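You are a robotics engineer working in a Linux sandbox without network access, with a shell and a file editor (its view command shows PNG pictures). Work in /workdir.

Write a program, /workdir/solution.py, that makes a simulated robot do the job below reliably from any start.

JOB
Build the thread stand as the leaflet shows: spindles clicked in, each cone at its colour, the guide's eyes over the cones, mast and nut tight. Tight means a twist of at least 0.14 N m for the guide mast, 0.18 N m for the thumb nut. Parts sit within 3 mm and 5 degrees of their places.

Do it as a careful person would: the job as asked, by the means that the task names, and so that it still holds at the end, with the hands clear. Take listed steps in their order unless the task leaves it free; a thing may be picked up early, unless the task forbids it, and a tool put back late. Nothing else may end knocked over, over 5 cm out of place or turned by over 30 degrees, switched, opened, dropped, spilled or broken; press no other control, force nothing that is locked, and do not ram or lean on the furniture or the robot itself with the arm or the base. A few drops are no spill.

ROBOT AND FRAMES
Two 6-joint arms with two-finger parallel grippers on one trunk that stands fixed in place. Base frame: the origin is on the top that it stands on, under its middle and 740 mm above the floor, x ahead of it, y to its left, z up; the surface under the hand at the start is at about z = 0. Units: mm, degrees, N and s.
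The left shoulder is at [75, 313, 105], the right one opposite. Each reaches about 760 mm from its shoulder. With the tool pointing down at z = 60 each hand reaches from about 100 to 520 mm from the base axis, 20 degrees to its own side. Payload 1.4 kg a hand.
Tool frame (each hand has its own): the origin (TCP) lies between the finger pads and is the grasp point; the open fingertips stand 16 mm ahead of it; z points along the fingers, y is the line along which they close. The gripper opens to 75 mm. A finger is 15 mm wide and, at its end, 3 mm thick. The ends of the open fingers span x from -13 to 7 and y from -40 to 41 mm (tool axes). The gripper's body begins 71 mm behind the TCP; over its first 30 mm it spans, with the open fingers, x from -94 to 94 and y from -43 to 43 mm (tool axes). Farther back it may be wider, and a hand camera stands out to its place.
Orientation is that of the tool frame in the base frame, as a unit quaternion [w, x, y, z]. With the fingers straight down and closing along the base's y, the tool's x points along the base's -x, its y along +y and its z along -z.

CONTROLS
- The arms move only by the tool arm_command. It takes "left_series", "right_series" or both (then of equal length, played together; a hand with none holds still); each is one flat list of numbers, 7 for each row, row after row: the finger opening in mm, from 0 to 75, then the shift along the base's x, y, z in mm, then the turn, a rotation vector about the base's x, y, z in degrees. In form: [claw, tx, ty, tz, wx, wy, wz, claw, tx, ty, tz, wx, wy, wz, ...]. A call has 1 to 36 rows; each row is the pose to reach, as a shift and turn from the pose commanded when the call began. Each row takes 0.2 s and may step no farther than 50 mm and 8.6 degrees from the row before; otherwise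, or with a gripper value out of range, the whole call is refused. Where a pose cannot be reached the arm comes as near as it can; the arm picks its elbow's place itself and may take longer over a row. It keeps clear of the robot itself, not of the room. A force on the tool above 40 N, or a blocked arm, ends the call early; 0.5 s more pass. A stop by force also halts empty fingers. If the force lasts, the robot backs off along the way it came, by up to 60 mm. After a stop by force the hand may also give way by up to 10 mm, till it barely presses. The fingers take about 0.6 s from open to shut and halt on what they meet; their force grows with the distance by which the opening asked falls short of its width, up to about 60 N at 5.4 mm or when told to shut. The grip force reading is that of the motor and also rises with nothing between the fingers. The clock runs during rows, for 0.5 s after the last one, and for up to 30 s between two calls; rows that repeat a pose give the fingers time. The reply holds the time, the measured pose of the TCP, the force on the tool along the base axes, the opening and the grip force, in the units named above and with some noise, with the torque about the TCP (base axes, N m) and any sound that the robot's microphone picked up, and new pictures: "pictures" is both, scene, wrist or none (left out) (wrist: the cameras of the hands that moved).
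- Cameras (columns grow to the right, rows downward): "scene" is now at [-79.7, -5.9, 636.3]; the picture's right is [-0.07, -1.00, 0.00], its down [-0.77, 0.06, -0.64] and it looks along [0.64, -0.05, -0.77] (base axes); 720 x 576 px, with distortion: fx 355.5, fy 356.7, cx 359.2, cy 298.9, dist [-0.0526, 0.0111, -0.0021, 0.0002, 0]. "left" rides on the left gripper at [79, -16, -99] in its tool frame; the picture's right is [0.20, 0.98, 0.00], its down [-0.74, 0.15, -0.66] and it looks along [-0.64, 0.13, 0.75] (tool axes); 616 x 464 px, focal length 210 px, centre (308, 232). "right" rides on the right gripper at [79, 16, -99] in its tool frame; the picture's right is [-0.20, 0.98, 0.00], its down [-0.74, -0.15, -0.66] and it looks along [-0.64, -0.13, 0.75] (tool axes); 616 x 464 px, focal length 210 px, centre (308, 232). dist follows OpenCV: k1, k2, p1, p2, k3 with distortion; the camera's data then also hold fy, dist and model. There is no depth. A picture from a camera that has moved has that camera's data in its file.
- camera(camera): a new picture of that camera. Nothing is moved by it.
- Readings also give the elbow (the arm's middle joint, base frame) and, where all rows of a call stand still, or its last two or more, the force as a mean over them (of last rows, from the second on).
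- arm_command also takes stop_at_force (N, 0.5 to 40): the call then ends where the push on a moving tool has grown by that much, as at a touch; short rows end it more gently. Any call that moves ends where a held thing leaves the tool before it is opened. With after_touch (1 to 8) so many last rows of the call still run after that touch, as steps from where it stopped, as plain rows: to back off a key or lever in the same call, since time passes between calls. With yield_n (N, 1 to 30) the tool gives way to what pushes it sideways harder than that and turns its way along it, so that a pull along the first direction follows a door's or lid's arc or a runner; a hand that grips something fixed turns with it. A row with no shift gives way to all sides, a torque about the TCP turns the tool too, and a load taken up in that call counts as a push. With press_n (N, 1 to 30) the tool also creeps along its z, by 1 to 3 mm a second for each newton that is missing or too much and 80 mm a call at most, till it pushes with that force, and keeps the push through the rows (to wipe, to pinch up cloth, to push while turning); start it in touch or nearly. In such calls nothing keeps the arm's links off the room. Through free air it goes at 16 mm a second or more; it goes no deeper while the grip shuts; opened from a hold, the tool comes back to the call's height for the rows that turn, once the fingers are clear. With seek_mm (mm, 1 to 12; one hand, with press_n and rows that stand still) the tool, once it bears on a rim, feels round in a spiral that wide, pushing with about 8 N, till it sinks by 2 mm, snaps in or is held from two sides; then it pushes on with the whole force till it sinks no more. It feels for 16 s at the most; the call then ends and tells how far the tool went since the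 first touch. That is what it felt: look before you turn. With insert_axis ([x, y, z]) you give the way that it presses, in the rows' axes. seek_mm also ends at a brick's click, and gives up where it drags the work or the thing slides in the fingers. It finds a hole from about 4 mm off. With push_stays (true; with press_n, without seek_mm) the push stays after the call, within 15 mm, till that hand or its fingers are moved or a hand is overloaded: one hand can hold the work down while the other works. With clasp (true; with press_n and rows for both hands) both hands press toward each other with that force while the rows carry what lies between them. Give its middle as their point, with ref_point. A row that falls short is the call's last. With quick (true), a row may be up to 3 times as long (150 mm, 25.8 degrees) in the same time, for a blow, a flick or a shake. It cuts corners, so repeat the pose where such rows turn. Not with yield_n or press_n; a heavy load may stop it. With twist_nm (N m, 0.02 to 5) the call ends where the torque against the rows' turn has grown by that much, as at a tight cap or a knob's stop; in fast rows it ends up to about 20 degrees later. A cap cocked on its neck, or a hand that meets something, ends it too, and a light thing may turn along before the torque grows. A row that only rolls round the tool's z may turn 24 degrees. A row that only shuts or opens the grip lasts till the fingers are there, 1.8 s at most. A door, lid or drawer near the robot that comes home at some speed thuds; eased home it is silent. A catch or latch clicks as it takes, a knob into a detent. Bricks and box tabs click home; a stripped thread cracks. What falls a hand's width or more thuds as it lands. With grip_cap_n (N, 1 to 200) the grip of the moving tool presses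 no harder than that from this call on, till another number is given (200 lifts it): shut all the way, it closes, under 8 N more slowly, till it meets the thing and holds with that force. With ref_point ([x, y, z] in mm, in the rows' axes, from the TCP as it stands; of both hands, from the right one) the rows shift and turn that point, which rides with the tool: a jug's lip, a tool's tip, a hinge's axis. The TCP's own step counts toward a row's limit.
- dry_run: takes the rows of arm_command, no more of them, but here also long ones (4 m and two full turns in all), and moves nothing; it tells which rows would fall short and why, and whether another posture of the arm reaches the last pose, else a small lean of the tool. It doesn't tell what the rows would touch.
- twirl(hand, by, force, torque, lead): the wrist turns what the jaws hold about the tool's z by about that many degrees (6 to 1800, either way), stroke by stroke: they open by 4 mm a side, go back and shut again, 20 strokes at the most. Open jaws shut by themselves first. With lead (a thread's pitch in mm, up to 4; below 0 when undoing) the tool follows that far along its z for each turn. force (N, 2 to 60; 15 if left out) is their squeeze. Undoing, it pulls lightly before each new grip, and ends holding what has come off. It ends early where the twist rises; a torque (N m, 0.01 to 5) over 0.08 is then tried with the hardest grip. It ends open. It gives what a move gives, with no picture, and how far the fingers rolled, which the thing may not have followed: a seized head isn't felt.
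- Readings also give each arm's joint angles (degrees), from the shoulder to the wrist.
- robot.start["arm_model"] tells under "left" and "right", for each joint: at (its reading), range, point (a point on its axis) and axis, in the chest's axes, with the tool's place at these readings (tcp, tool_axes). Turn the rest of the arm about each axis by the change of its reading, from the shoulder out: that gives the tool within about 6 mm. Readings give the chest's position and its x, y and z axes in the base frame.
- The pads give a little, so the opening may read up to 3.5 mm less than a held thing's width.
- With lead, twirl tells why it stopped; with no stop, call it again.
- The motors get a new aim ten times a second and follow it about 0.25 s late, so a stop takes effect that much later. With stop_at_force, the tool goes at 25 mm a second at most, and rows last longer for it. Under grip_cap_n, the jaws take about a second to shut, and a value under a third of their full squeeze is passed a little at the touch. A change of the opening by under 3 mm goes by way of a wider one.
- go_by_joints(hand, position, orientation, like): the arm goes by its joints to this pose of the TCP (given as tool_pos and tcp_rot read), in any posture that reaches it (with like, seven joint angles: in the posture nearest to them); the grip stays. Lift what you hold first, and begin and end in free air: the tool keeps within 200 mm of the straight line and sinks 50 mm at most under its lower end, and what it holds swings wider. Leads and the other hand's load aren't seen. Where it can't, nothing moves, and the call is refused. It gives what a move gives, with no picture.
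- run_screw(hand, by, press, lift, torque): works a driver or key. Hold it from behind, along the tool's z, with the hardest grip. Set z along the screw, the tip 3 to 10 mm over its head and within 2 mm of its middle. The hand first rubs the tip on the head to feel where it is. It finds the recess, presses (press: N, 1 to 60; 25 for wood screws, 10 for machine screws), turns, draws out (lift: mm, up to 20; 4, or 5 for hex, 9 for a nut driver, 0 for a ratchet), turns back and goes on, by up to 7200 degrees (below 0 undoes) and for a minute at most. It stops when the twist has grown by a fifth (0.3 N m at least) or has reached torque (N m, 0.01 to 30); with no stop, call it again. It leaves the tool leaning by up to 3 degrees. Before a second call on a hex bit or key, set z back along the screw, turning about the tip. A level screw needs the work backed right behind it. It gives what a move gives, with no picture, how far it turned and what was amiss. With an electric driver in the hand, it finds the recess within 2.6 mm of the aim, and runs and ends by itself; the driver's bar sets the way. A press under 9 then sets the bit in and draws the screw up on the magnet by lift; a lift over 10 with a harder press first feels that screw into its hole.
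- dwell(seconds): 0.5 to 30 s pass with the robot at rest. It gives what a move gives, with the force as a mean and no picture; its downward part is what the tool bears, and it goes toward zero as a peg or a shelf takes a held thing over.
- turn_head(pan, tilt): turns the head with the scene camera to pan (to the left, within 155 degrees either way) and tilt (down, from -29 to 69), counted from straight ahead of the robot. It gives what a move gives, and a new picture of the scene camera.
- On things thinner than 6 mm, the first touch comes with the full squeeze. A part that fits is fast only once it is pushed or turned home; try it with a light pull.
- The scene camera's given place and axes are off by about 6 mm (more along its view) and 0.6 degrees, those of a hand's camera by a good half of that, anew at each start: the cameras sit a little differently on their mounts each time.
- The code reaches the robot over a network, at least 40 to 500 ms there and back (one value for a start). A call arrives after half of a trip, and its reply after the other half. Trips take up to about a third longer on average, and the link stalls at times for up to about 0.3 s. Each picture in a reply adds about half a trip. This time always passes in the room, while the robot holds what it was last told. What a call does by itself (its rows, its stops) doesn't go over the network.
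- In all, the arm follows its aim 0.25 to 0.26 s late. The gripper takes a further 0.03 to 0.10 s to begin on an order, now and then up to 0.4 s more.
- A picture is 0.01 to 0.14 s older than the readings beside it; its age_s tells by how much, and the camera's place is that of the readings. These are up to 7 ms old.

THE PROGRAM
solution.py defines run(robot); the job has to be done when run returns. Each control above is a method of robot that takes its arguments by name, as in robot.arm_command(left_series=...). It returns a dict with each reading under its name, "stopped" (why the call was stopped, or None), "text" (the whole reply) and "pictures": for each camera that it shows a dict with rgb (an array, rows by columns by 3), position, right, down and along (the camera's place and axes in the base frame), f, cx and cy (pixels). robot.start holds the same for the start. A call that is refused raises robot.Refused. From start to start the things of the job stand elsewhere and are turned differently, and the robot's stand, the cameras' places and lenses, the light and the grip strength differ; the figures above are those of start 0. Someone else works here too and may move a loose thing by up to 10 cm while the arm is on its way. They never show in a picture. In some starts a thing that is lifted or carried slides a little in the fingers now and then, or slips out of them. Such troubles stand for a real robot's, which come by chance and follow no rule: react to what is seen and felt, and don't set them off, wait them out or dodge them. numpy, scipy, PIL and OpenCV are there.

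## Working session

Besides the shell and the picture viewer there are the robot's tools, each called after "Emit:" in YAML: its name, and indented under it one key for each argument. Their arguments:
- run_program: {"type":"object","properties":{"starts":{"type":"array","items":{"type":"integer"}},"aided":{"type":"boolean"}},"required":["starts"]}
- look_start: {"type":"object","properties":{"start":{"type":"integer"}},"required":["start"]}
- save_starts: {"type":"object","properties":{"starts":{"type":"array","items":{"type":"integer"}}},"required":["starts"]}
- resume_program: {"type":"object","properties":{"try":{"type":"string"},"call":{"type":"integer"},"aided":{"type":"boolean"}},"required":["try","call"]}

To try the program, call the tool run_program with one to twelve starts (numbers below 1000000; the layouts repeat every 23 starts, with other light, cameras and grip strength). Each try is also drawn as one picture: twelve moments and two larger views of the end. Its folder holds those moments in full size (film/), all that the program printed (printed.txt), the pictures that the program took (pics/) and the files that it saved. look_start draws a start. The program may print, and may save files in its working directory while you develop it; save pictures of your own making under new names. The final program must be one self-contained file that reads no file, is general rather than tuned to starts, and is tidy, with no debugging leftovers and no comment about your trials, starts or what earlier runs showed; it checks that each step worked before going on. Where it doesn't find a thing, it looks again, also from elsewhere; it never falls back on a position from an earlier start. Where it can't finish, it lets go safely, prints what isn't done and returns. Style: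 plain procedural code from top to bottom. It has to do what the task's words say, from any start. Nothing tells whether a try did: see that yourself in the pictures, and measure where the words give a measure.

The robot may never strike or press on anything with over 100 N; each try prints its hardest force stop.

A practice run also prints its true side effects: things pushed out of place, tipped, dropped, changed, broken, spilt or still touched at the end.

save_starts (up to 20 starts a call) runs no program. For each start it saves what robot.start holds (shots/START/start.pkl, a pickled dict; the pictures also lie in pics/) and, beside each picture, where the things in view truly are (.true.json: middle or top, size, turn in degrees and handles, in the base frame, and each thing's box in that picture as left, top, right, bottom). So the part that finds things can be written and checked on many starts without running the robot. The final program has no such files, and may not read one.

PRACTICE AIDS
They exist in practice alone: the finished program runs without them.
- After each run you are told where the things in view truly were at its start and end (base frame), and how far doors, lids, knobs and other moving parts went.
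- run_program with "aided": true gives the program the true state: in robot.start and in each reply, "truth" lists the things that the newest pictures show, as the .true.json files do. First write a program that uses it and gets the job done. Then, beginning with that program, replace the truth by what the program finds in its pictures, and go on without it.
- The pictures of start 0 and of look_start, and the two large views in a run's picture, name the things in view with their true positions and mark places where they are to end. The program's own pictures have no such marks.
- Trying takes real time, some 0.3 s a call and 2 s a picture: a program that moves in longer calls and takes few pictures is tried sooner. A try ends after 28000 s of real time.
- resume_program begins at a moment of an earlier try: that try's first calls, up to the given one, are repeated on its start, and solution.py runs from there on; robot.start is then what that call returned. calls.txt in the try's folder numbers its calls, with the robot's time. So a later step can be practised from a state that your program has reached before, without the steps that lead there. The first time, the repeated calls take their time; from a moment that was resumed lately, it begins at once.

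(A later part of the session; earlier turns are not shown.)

View /workdir/runs/027_start244/film.png

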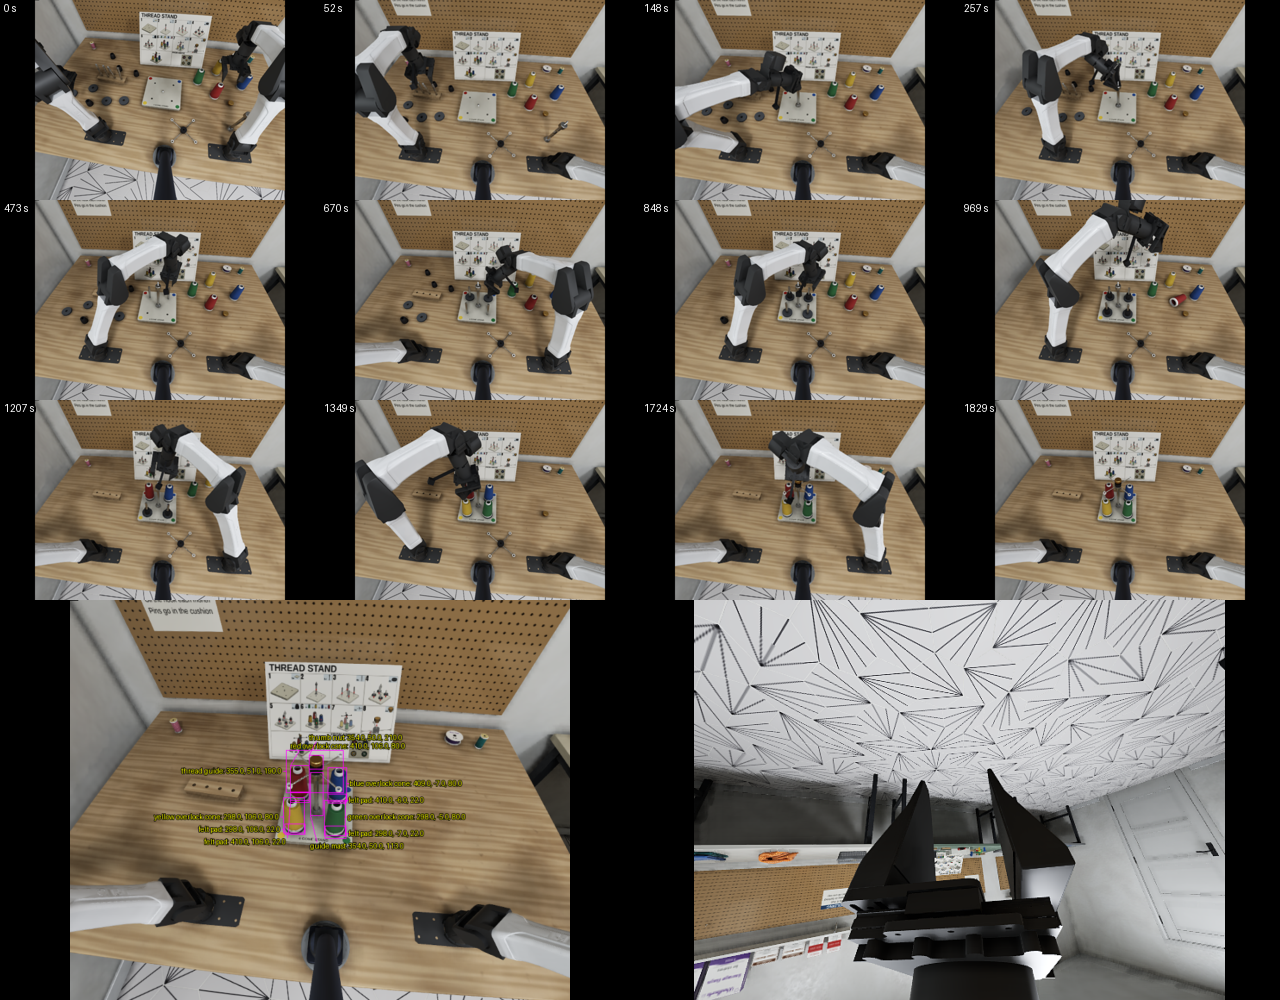

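Emit:
run_program:
  starts: [254,256,258,262,264,269,272,275]
  aided: false

```text
start 254: the program ran to its end; ended at 1664 s after 856 calls; force stops 0; side effects: none; picture: runs/028_start254/film.png
truly, at the start (base frame, mm): felt pad middle [174.0, -6.0, 5.0], turned -160.0 degrees; cone adapter middle [168.0, 142.0, 17.0], turned -6.0 degrees; red overlock cone middle [394.0, -170.0, 53.0], turned -63.0 degrees; felt pad middle [205.0, 389.0, 5.0], turned -35.0 degrees; cone adapter middle [310.0, 436.0, 17.0], turned -168.0 degrees; blue overlock cone middle [435.0, -262.0, 53.0], turned -4.0 degrees; felt pad middle [436.0, 554.0, 5.0], turned 137.0 degrees; cone adapter middle [150.0, 263.0, 17.0], turned -107.0 degrees; yellow overlock cone middle [421.0, -375.0, 53.0], turned 49.0 degrees; felt pad middle [406.0, 247.0, 5.0], turned 49.0 degrees; cone adapter middle [514.0, 466.0, 17.0], turned 117.0 degrees; green overlock cone middle [475.0, -181.0, 53.0], turned -87.0 degrees; thread guide middle [166.0, -151.0, 8.0], turned -165.0 degrees; spindle middle [505.0, 367.0, 62.0], turned -63.0 degrees; spindle middle [525.0, 327.0, 62.0], turned -63.0 degrees; spindle middle [545.0, 288.0, 62.0], turned -63.0 degrees
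truly, at the end (base frame, mm): felt pad middle [410.0, 106.0, 22.0], turned 155.0 degrees; red overlock cone middle [409.0, 105.0, 80.0], turned -78.0 degrees; felt pad middle [297.0, -6.0, 22.0], turned -109.0 degrees; blue overlock cone middle [409.0, -8.0, 80.0], turned 70.0 degrees; felt pad middle [297.0, 106.0, 22.0], turned 77.0 degrees; yellow overlock cone middle [298.0, 105.0, 80.0], turned 94.0 degrees; felt pad middle [410.0, -6.0, 22.0], turned 36.0 degrees; green overlock cone middle [297.0, -8.0, 80.0], turned -57.0 degrees; thread guide middle [355.0, 50.0, 190.0], turned -90.0 degrees; guide mast middle [354.0, 50.0, 113.0], turned 111.0 degrees; thumb nut middle [354.0, 50.0, 210.0], turned 15.0 degrees
Done: mast.
Done: spindles.
Done: felt pads.
Trying again, as the adapter is not where it was.
Done: adapters.
Done: cones.
Done: guide.
Done: thumb nut.

start 256: the program ran to its end; ended at 1682 s after 833 calls; force stops 0; side effects: none; picture: runs/028_start256/film.png
truly, at the start (base frame, mm): felt pad middle [382.0, 272.0, 5.0], turned 51.0 degrees; cone adapter middle [488.0, 552.0, 17.0], turned -120.0 degrees; red overlock cone middle [456.0, -178.0, 53.0], turned -129.0 degrees; felt pad middle [160.0, 287.0, 5.0], turned -96.0 degrees; cone adapter middle [227.0, 415.0, 17.0], turned 115.0 degrees; blue overlock cone middle [455.0, -323.0, 53.0], turned 116.0 degrees; felt pad middle [531.0, 40.0, 5.0], turned 65.0 degrees; cone adapter middle [355.0, 498.0, 17.0], turned -164.0 degrees; yellow overlock cone middle [351.0, -428.0, 53.0], turned -73.0 degrees; felt pad middle [628.0, 315.0, 5.0], turned 78.0 degrees; cone adapter middle [359.0, 427.0, 17.0], turned 177.0 degrees; green overlock cone middle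 [548.0, -100.0, 53.0], turned -26.0 degrees; thread guide middle [263.0, -187.0, 8.0], turned -82.0 degrees; spindle middle [492.0, 391.0, 62.0], turned -85.0 degrees; spindle middle [496.0, 347.0, 62.0], turned -85.0 degrees; spindle middle [500.0, 303.0, 62.0], turned -85.0 degrees
truly, at the end (base frame, mm): felt pad middle [410.0, 107.0, 22.0], turned -40.0 degrees; red overlock cone middle [409.0, 106.0, 80.0], turned -145.0 degrees; felt pad middle [298.0, -5.0, 22.0], turned 85.0 degrees; blue overlock cone middle [411.0, -4.0, 80.0], turned -169.0 degrees; felt pad middle [410.0, -6.0, 22.0], turned 81.0 degrees; yellow overlock cone middle [299.0, 107.0, 80.0], turned -28.0 degrees; felt pad middle [298.0, 106.0, 22.0], turned 78.0 degrees; green overlock cone middle [298.0, -7.0, 80.0], turned -10.0 degrees; thread guide middle [354.0, 51.0, 190.0], turned -90.0 degrees; guide mast middle [354.0, 50.0, 113.0], turned -46.0 degrees; thumb nut middle [354.0, 50.0, 210.0], turned -139.0 degrees
Trying again, as the mast needs another grip to be screwed.
Done: mast.
Done: spindles.
Done: felt pads.
Done: adapters.
Done: cones.
Done: guide.
Done: thumb nut.

start 258: the program ran to its end; ended at 1938 s after 991 calls; force stops 0; side effects: none; picture: runs/028_start258/film.png
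truly, at the start (base frame, mm): felt pad middle [538.0, 158.0, 5.0], turned -120.0 degrees; cone adapter middle [294.0, 582.0, 17.0], turned -6.0 degrees; red overlock cone middle [449.0, -240.0, 53.0], turned -71.0 degrees; felt pad middle [183.0, 233.0, 5.0], turned -10.0 degrees; cone adapter middle [423.0, 350.0, 17.0], turned -93.0 degrees; blue overlock cone middle [372.0, -383.0, 53.0], turned 10.0 degrees; felt pad middle [370.0, 285.0, 5.0], turned 12.0 degrees; cone adapter middle [390.0, 453.0, 17.0], turned -133.0 degrees; yellow overlock cone middle [563.0, -254.0, 53.0], turned -17.0 degrees; felt pad middle [491.0, 559.0, 5.0], turned 34.0 degrees; cone adapter middle [310.0, 206.0, 17.0], turned 148.0 degrees; green overlock cone middle [543.0, 16.0, 53.0], turned 55.0 degrees; thread guide middle [244.0, -161.0, 8.0], turned -113.0 degrees; spindle middle [484.0, 386.0, 62.0], turned -90.0 degrees; spindle middle [484.0, 342.0, 62.0], turned -90.0 degrees; spindle middle [484.0, 298.0, 62.0], turned -90.0 degrees
truly, at the end (base frame, mm): felt pad middle [298.0, 106.0, 22.0], turned -135.0 degrees; red overlock cone middle [409.0, 106.0, 80.0], turned -58.0 degrees; felt pad middle [410.0, -6.0, 22.0], turned -9.0 degrees; blue overlock cone middle [410.0, -5.0, 80.0], turned 86.0 degrees; felt pad middle [410.0, 106.0, 22.0], turned -62.0 degrees; yellow overlock cone middle [299.0, 106.0, 80.0], turned 12.0 degrees; felt pad middle [298.0, -6.0, 22.0], turned 35.0 degrees; green overlock cone middle [298.0, -5.0, 80.0], turned 41.0 degrees; thread guide middle [355.0, 50.0, 190.0], turned -90.0 degrees; guide mast middle [354.0, 50.0, 113.0], turned -61.0 degrees; thumb nut middle [354.0, 50.0, 210.0], turned 61.0 degrees
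Done: mast.
Done: spindles.
Done: felt pads.
Done: adapters.
Done: cones.
Done: guide.
Trying again, as the fingers don't get to the nut.
Trying again, as the right arm was stopped: stopped in row 8 (right hand): the held thing left the tool; the commanded pose is now the measured one.
Done: thumb nut.

start 262: the program ran to its end; ended at 1685 s after 810 calls; force stops 0; side effects: none; picture: runs/028_start262/film.png
truly, at the start (base frame, mm): felt pad middle [136.0, -2.0, 5.0], turned -9.0 degrees; cone adapter middle [504.0, 36.0, 17.0], turned 161.0 degrees; red overlock cone middle [438.0, -294.0, 53.0], turned -98.0 degrees; felt pad middle [150.0, 177.0, 5.0], turned 105.0 degrees; cone adapter middle [583.0, 329.0, 17.0], turned -153.0 degrees; blue overlock cone middle [373.0, -412.0, 53.0], turned -127.0 degrees; felt pad middle [572.0, 210.0, 5.0], turned -151.0 degrees; cone adapter middle [346.0, 319.0, 17.0], turned 104.0 degrees; yellow overlock cone middle [467.0, -431.0, 53.0], turned -33.0 degrees; felt pad middle [351.0, 427.0, 5.0], turned -33.0 degrees; cone adapter middle [372.0, 103.0, 17.0], turned 125.0 degrees; green overlock cone middle [524.0, -235.0, 53.0], turned 95.0 degrees; thread guide middle [265.0, -263.0, 8.0], turned -46.0 degrees; spindle middle [423.0, 311.0, 62.0], turned -65.0 degrees; spindle middle [442.0, 271.0, 62.0], turned -65.0 degrees; spindle middle [460.0, 231.0, 62.0], turned -65.0 degrees
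truly, at the end (base frame, mm): felt pad middle [409.0, -106.0, 22.0], turned -9.0 degrees; red overlock cone middle [410.0, 6.0, 80.0], turned -68.0 degrees; felt pad middle [298.0, -106.0, 22.0], turned 43.0 degrees; blue overlock cone middle [410.0, -106.0, 80.0], turned -51.0 degrees; felt pad middle [298.0, 6.0, 22.0], turned -136.0 degrees; yellow overlock cone middle [299.0, 6.0, 80.0], turned -4.0 degrees; felt pad middle [411.0, 6.0, 22.0], turned -153.0 degrees; green overlock cone middle [299.0, -106.0, 80.0], turned 125.0 degrees; thread guide middle [354.0, -50.0, 190.0], turned 1.0 degrees; guide mast middle [354.0, -50.0, 113.0], turned -23.0 degrees; thumb nut middle [354.0, -50.0, 210.0], turned 132.0 degrees
Done: mast.
Done: spindles.
Done: felt pads.
Done: adapters.
Done: cones.
Done: guide.
Done: thumb nut.

start 264: the program ran to its end; ended at 3586 s after 2213 calls; force stops 0; side effects: none; picture: runs/028_start264/film.png
truly, at the start (base frame, mm): felt pad middle [315.0, 465.0, 5.0], turned -98.0 degrees; cone adapter middle [474.0, 336.0, 17.0], turned 92.0 degrees; red overlock cone middle [598.0, -312.0, 53.0], turned -179.0 degrees; felt pad middle [190.0, 3.0, 5.0], turned 61.0 degrees; cone adapter middle [254.0, 360.0, 17.0], turned -122.0 degrees; blue overlock cone middle [328.0, -450.0, 53.0], turned -69.0 degrees; felt pad middle [521.0, 7.0, 5.0], turned 105.0 degrees; cone adapter middle [284.0, 248.0, 17.0], turned -86.0 degrees; yellow overlock cone middle [518.0, -411.0, 53.0], turned 63.0 degrees; felt pad middle [457.0, 405.0, 5.0], turned 159.0 degrees; cone adapter middle [531.0, 168.0, 17.0], turned 73.0 degrees; green overlock cone middle [497.0, -226.0, 53.0], turned 126.0 degrees; thread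 guide middle [347.0, -257.0, 8.0], turned -107.0 degrees; spindle middle [461.0, 248.0, 62.0], turned -115.0 degrees; spindle middle [436.0, 209.0, 62.0], turned -115.0 degrees; spindle middle [418.0, 169.0, 62.0], turned -115.0 degrees
truly, at the end (base frame, mm): felt pad middle [411.0, 6.0, 22.0], turned 143.0 degrees; red overlock cone middle [409.0, 6.0, 80.0], turned -164.0 degrees; felt pad middle [410.0, -106.0, 22.0], turned 88.0 degrees; blue overlock cone middle [410.0, -108.0, 80.0], turned 36.0 degrees; felt pad middle [298.0, -106.0, 22.0], turned 60.0 degrees; yellow overlock cone middle [299.0, 6.0, 80.0], turned 93.0 degrees; felt pad middle [298.0, 6.0, 22.0], turned 130.0 degrees; green overlock cone middle [297.0, -107.0, 80.0], turned 155.0 degrees; thread guide middle [355.0, -50.0, 190.0], turned -89.0 degrees; guide mast middle [354.0, -50.0, 113.0], turned -56.0 degrees; thumb nut middle [353.0, -237.0, 12.0], turned -121.0 degrees
Done: mast.
Trying again, as the spindle does not click in.
Trying again, as the spindle does not click in.
Done: spindles.
Done: felt pads.
Done: adapters.
Done: cones.
Done: guide.
Trying again, as the nut does not go on.
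Trying again, as the nut does not go on.
Trying again, as the nut does not go on.
Trying again, as the nut does not go on.
Trying again, as the nut does not go on.
Trying again, as the nut does not go on.
Trying again, as the nut does not go on.
Trying again, as the nut does not go on.
Trying again, as the nut does not go on.
Trying again, as the nut does not go on.
Trying again, as the nut does not go on.
Trying again, as the nut does not go on.
Stopped, as the nut could not be put in its place. Not done: thumb nut.

start 269: the program ran to its end; ended at 1732 s after 850 calls; force stops 0; side effects: none; picture: runs/028_start269/film.png
truly, at the start (base frame, mm): felt pad middle [154.0, 144.0, 5.0], turned 124.0 degrees; red overlock cone middle [477.0, -362.0, 53.0], turned -29.0 degrees; felt pad middle [549.0, 73.0, 5.0], turned 11.0 degrees; cone adapter middle [380.0, 253.0, 17.0], turned -93.0 degrees; blue overlock cone middle [359.0, -380.0, 53.0], turned 155.0 degrees; felt pad middle [526.0, -24.0, 5.0], turned -138.0 degrees; cone adapter middle [234.0, 248.0, 17.0], turned -59.0 degrees; yellow overlock cone middle [488.0, -516.0, 53.0], turned -136.0 degrees; felt pad middle [276.0, 148.0, 5.0], turned 141.0 degrees; cone adapter middle [317.0, 303.0, 17.0], turned -179.0 degrees; green overlock cone middle [529.0, -123.0, 53.0], turned -149.0 degrees; thread guide middle [338.0, -238.0, 8.0], turned -87.0 degrees; spindle middle [468.0, 270.0, 62.0], turned -99.0 degrees; spindle middle [461.0, 226.0, 62.0], turned -99.0 degrees; spindle middle [454.0, 183.0, 62.0], turned -99.0 degrees; spindle middle [447.0, 139.0, 62.0], turned -99.0 degrees
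truly, at the end (base frame, mm): felt pad middle [298.0, -106.0, 22.0], turned 80.0 degrees; red overlock cone middle [411.0, 6.0, 80.0], turned 15.0 degrees; felt pad middle [410.0, 6.0, 22.0], turned -76.0 degrees; blue overlock cone middle [408.0, -107.0, 80.0], turned -130.0 degrees; felt pad middle [298.0, 6.0, 22.0], turned -117.0 degrees; yellow overlock cone middle [298.0, 7.0, 80.0], turned -90.0 degrees; felt pad middle [409.0, -106.0, 22.0], turned 170.0 degrees; green overlock cone middle [298.0, -106.0, 80.0], turned -148.0 degrees; thread guide middle [354.0, -50.0, 190.0], turned 0.0 degrees; guide mast middle [354.0, -50.0, 113.0], turned -91.0 degrees; thumb nut middle [354.0, -50.0, 210.0], turned 6.0 degrees
Done: mast.
Done: spindles.
Done: felt pads.
Trying again, as the adapter is not where it was.
Done: adapters.
Done: cones.
Trying again, as the right arm was stopped: stopped in row 12 (right hand): the held thing left the tool; the commanded pose is now the measured one.
Done: guide.
Done: thumb nut.

start 272: the program ran to its end; ended at 2011 s after 1007 calls; force stops 0; side effects: none; picture: runs/028_start272/film.png
truly, at the start (base frame, mm): felt pad middle [463.0, 312.0, 5.0], turned -92.0 degrees; cone adapter middle [158.0, 316.0, 17.0], turned 35.0 degrees; red overlock cone middle [404.0, -139.0, 53.0], turned -107.0 degrees; felt pad middle [519.0, 656.0, 5.0], turned -8.0 degrees; cone adapter middle [272.0, 387.0, 17.0], turned -59.0 degrees; blue overlock cone middle [316.0, -220.0, 53.0], turned 46.0 degrees; felt pad middle [281.0, 470.0, 5.0], turned 139.0 degrees; cone adapter middle [360.0, 472.0, 17.0], turned 100.0 degrees; yellow overlock cone middle [501.0, -251.0, 53.0], turned 152.0 degrees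; felt pad middle [172.0, 420.0, 5.0], turned -115.0 degrees; cone adapter middle [509.0, 477.0, 17.0], turned -92.0 degrees; green overlock cone middle [399.0, -43.0, 53.0], turned -110.0 degrees; thread guide middle [230.0, -16.0, 8.0], turned 34.0 degrees; spindle middle [429.0, 540.0, 62.0], turned -86.0 degrees; spindle middle [433.0, 496.0, 62.0], turned -86.0 degrees; spindle middle [436.0, 453.0, 62.0], turned -86.0 degrees
truly, at the end (base frame, mm): felt pad middle [248.0, 144.0, 22.0], turned -46.0 degrees; red overlock cone middle [361.0, 256.0, 80.0], turned -138.0 degrees; felt pad middle [248.0, 256.0, 22.0], turned -82.0 degrees; blue overlock cone middle [359.0, 142.0, 80.0], turned 106.0 degrees; felt pad middle [360.0, 256.0, 22.0], turned 109.0 degrees; yellow overlock cone middle [248.0, 256.0, 80.0], turned 167.0 degrees; felt pad middle [360.0, 144.0, 22.0], turned 140.0 degrees; green overlock cone middle [248.0, 144.0, 80.0], turned -80.0 degrees; thread guide middle [304.0, 201.0, 190.0], turned 90.0 degrees; guide mast middle [304.0, 200.0, 113.0], turned -133.0 degrees; thumb nut middle [304.0, 200.0, 210.0], turned -158.0 degrees
Done: mast.
Done: spindles.
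Done: felt pads.
Trying again, as the left arm was stopped: stopped in row 8 (left hand): the held thing left the tool; the commanded pose is now the measured one.
Trying again, as the left arm was stopped: stopped in row 15 (left hand): the held thing left the tool; the commanded pose is now the measured one.
Done: adapters.
Done: cones.
Done: guide.
Trying again, as the left arm was stopped: stopped in row 7 (left hand): the held thing left the tool; the commanded pose is now the measured one.
Trying again, as the nut is held so that it can't be set in place.
Done: thumb nut.

start 275: the program ran to its end; ended at 1564 s after 809 calls; force stops 0; side effects: none; picture: runs/028_start275/film.png
truly, at the start (base frame, mm): felt pad middle [150.0, 152.0, 5.0], turned -137.0 degrees; cone adapter middle [522.0, 213.0, 17.0], turned 5.0 degrees; red overlock cone middle [423.0, -118.0, 53.0], turned 116.0 degrees; felt pad middle [623.0, 372.0, 5.0], turned -11.0 degrees; cone adapter middle [318.0, 567.0, 17.0], turned 11.0 degrees; blue overlock cone middle [338.0, -311.0, 53.0], turned 121.0 degrees; felt pad middle [169.0, 250.0, 5.0], turned 29.0 degrees; cone adapter middle [379.0, 579.0, 17.0], turned 179.0 degrees; yellow overlock cone middle [436.0, -325.0, 53.0], turned 126.0 degrees; felt pad middle [291.0, 468.0, 5.0], turned -125.0 degrees; cone adapter middle [463.0, 663.0, 17.0], turned 29.0 degrees; green overlock cone middle [511.0, 7.0, 53.0], turned -152.0 degrees; thread guide middle [258.0, -76.0, 8.0], turned -102.0 degrees; spindle middle [464.0, 503.0, 62.0], turned -85.0 degrees; spindle middle [468.0, 459.0, 62.0], turned -85.0 degrees; spindle middle [472.0, 415.0, 62.0], turned -85.0 degrees
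truly, at the end (base frame, mm): felt pad middle [410.0, 94.0, 22.0], turned -137.0 degrees; red overlock cone middle [409.0, 206.0, 80.0], turned 101.0 degrees; felt pad middle [298.0, 206.0, 22.0], turned -60.0 degrees; blue overlock cone middle [409.0, 93.0, 80.0], turned -165.0 degrees; felt pad middle [298.0, 94.0, 22.0], turned -91.0 degrees; yellow overlock cone middle [297.0, 207.0, 80.0], turned 156.0 degrees; felt pad middle [409.0, 206.0, 22.0], turned -155.0 degrees; green overlock cone middle [297.0, 93.0, 80.0], turned -120.0 degrees; thread guide middle [354.0, 149.0, 190.0], turned -90.0 degrees; guide mast middle [354.0, 150.0, 113.0], turned -125.0 degrees; thumb nut middle [354.0, 150.0, 210.0], turned -41.0 degrees
Done: mast.
Done: spindles.
Done: felt pads.
Done: adapters.
Done: cones.
Done: guide.
Done: thumb nut.
```

```bash
md5sum /workdir/solution.py /workdir/runs/028_start275/solution.py; cd /workdir/runs; python3 - <<'E'
from PIL import Image, ImageDraw
import glob
ds=sorted(glob.glob('028_*'))
M=Image.new('RGB',(3*480,3*280))
for k,d in enumerate(ds):
    im=Image.open(sorted(glob.glob(d+'/film/*.png'))[-1]).convert('RGB'); W,H=im.size
    c=im.crop((int(W*.11),int(H*.15),int(W*.89),int(H*.72))).resize((480,280),Image.LANCZOS)
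    ImageDraw.Draw(c).text((5,5),d,fill=(255,0,0)); M.paste(c,((k%3)*480,(k//3)*280))
M.save('/workdir/v/end028.png')
E
```

```text
54b6b311cb41e6251984cdbe87d434ee  /workdir/solution.py
54b6b311cb41e6251984cdbe87d434ee  /workdir/runs/028_start275/solution.py
```

View /workdir/v/end028.png

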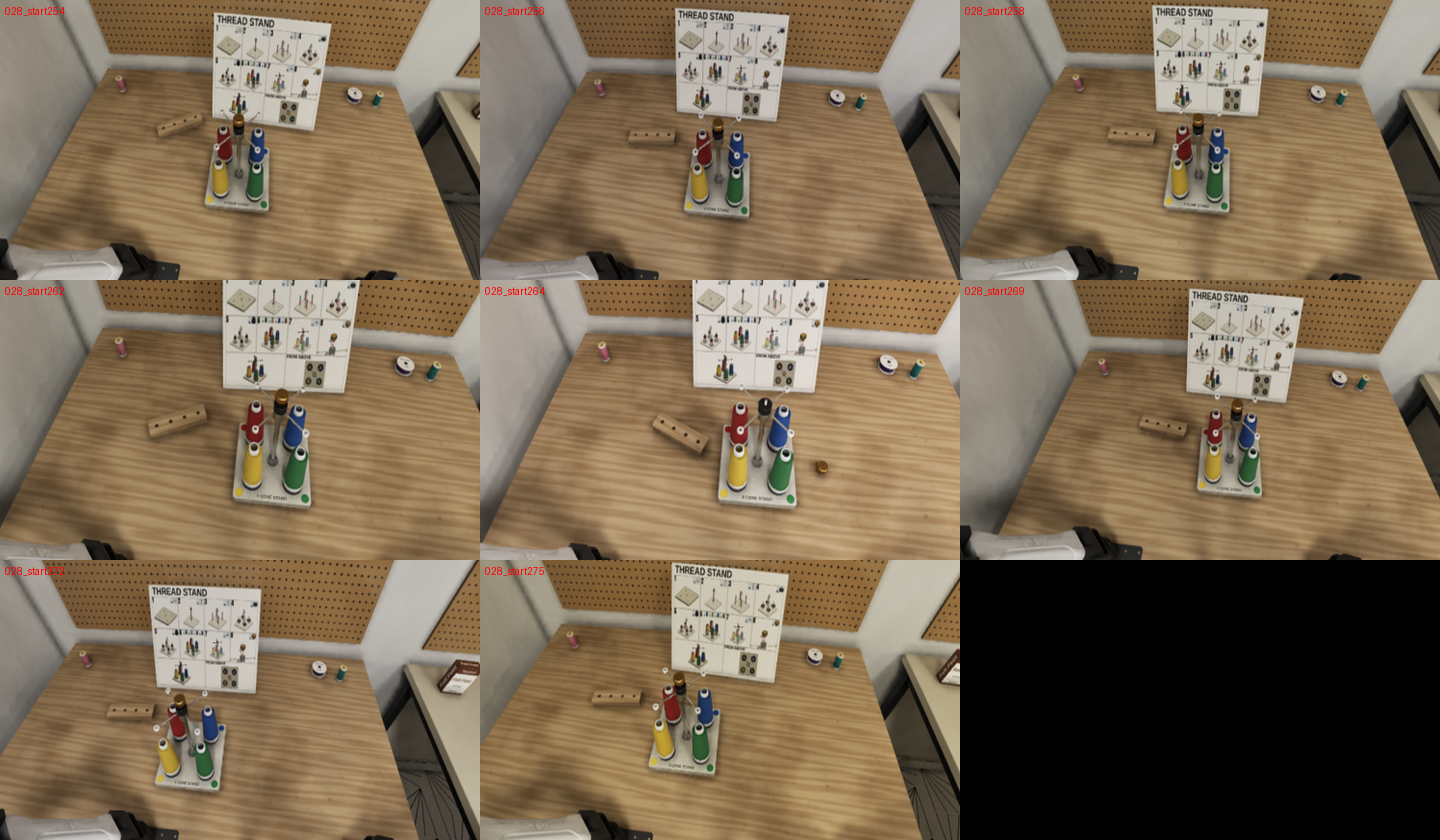

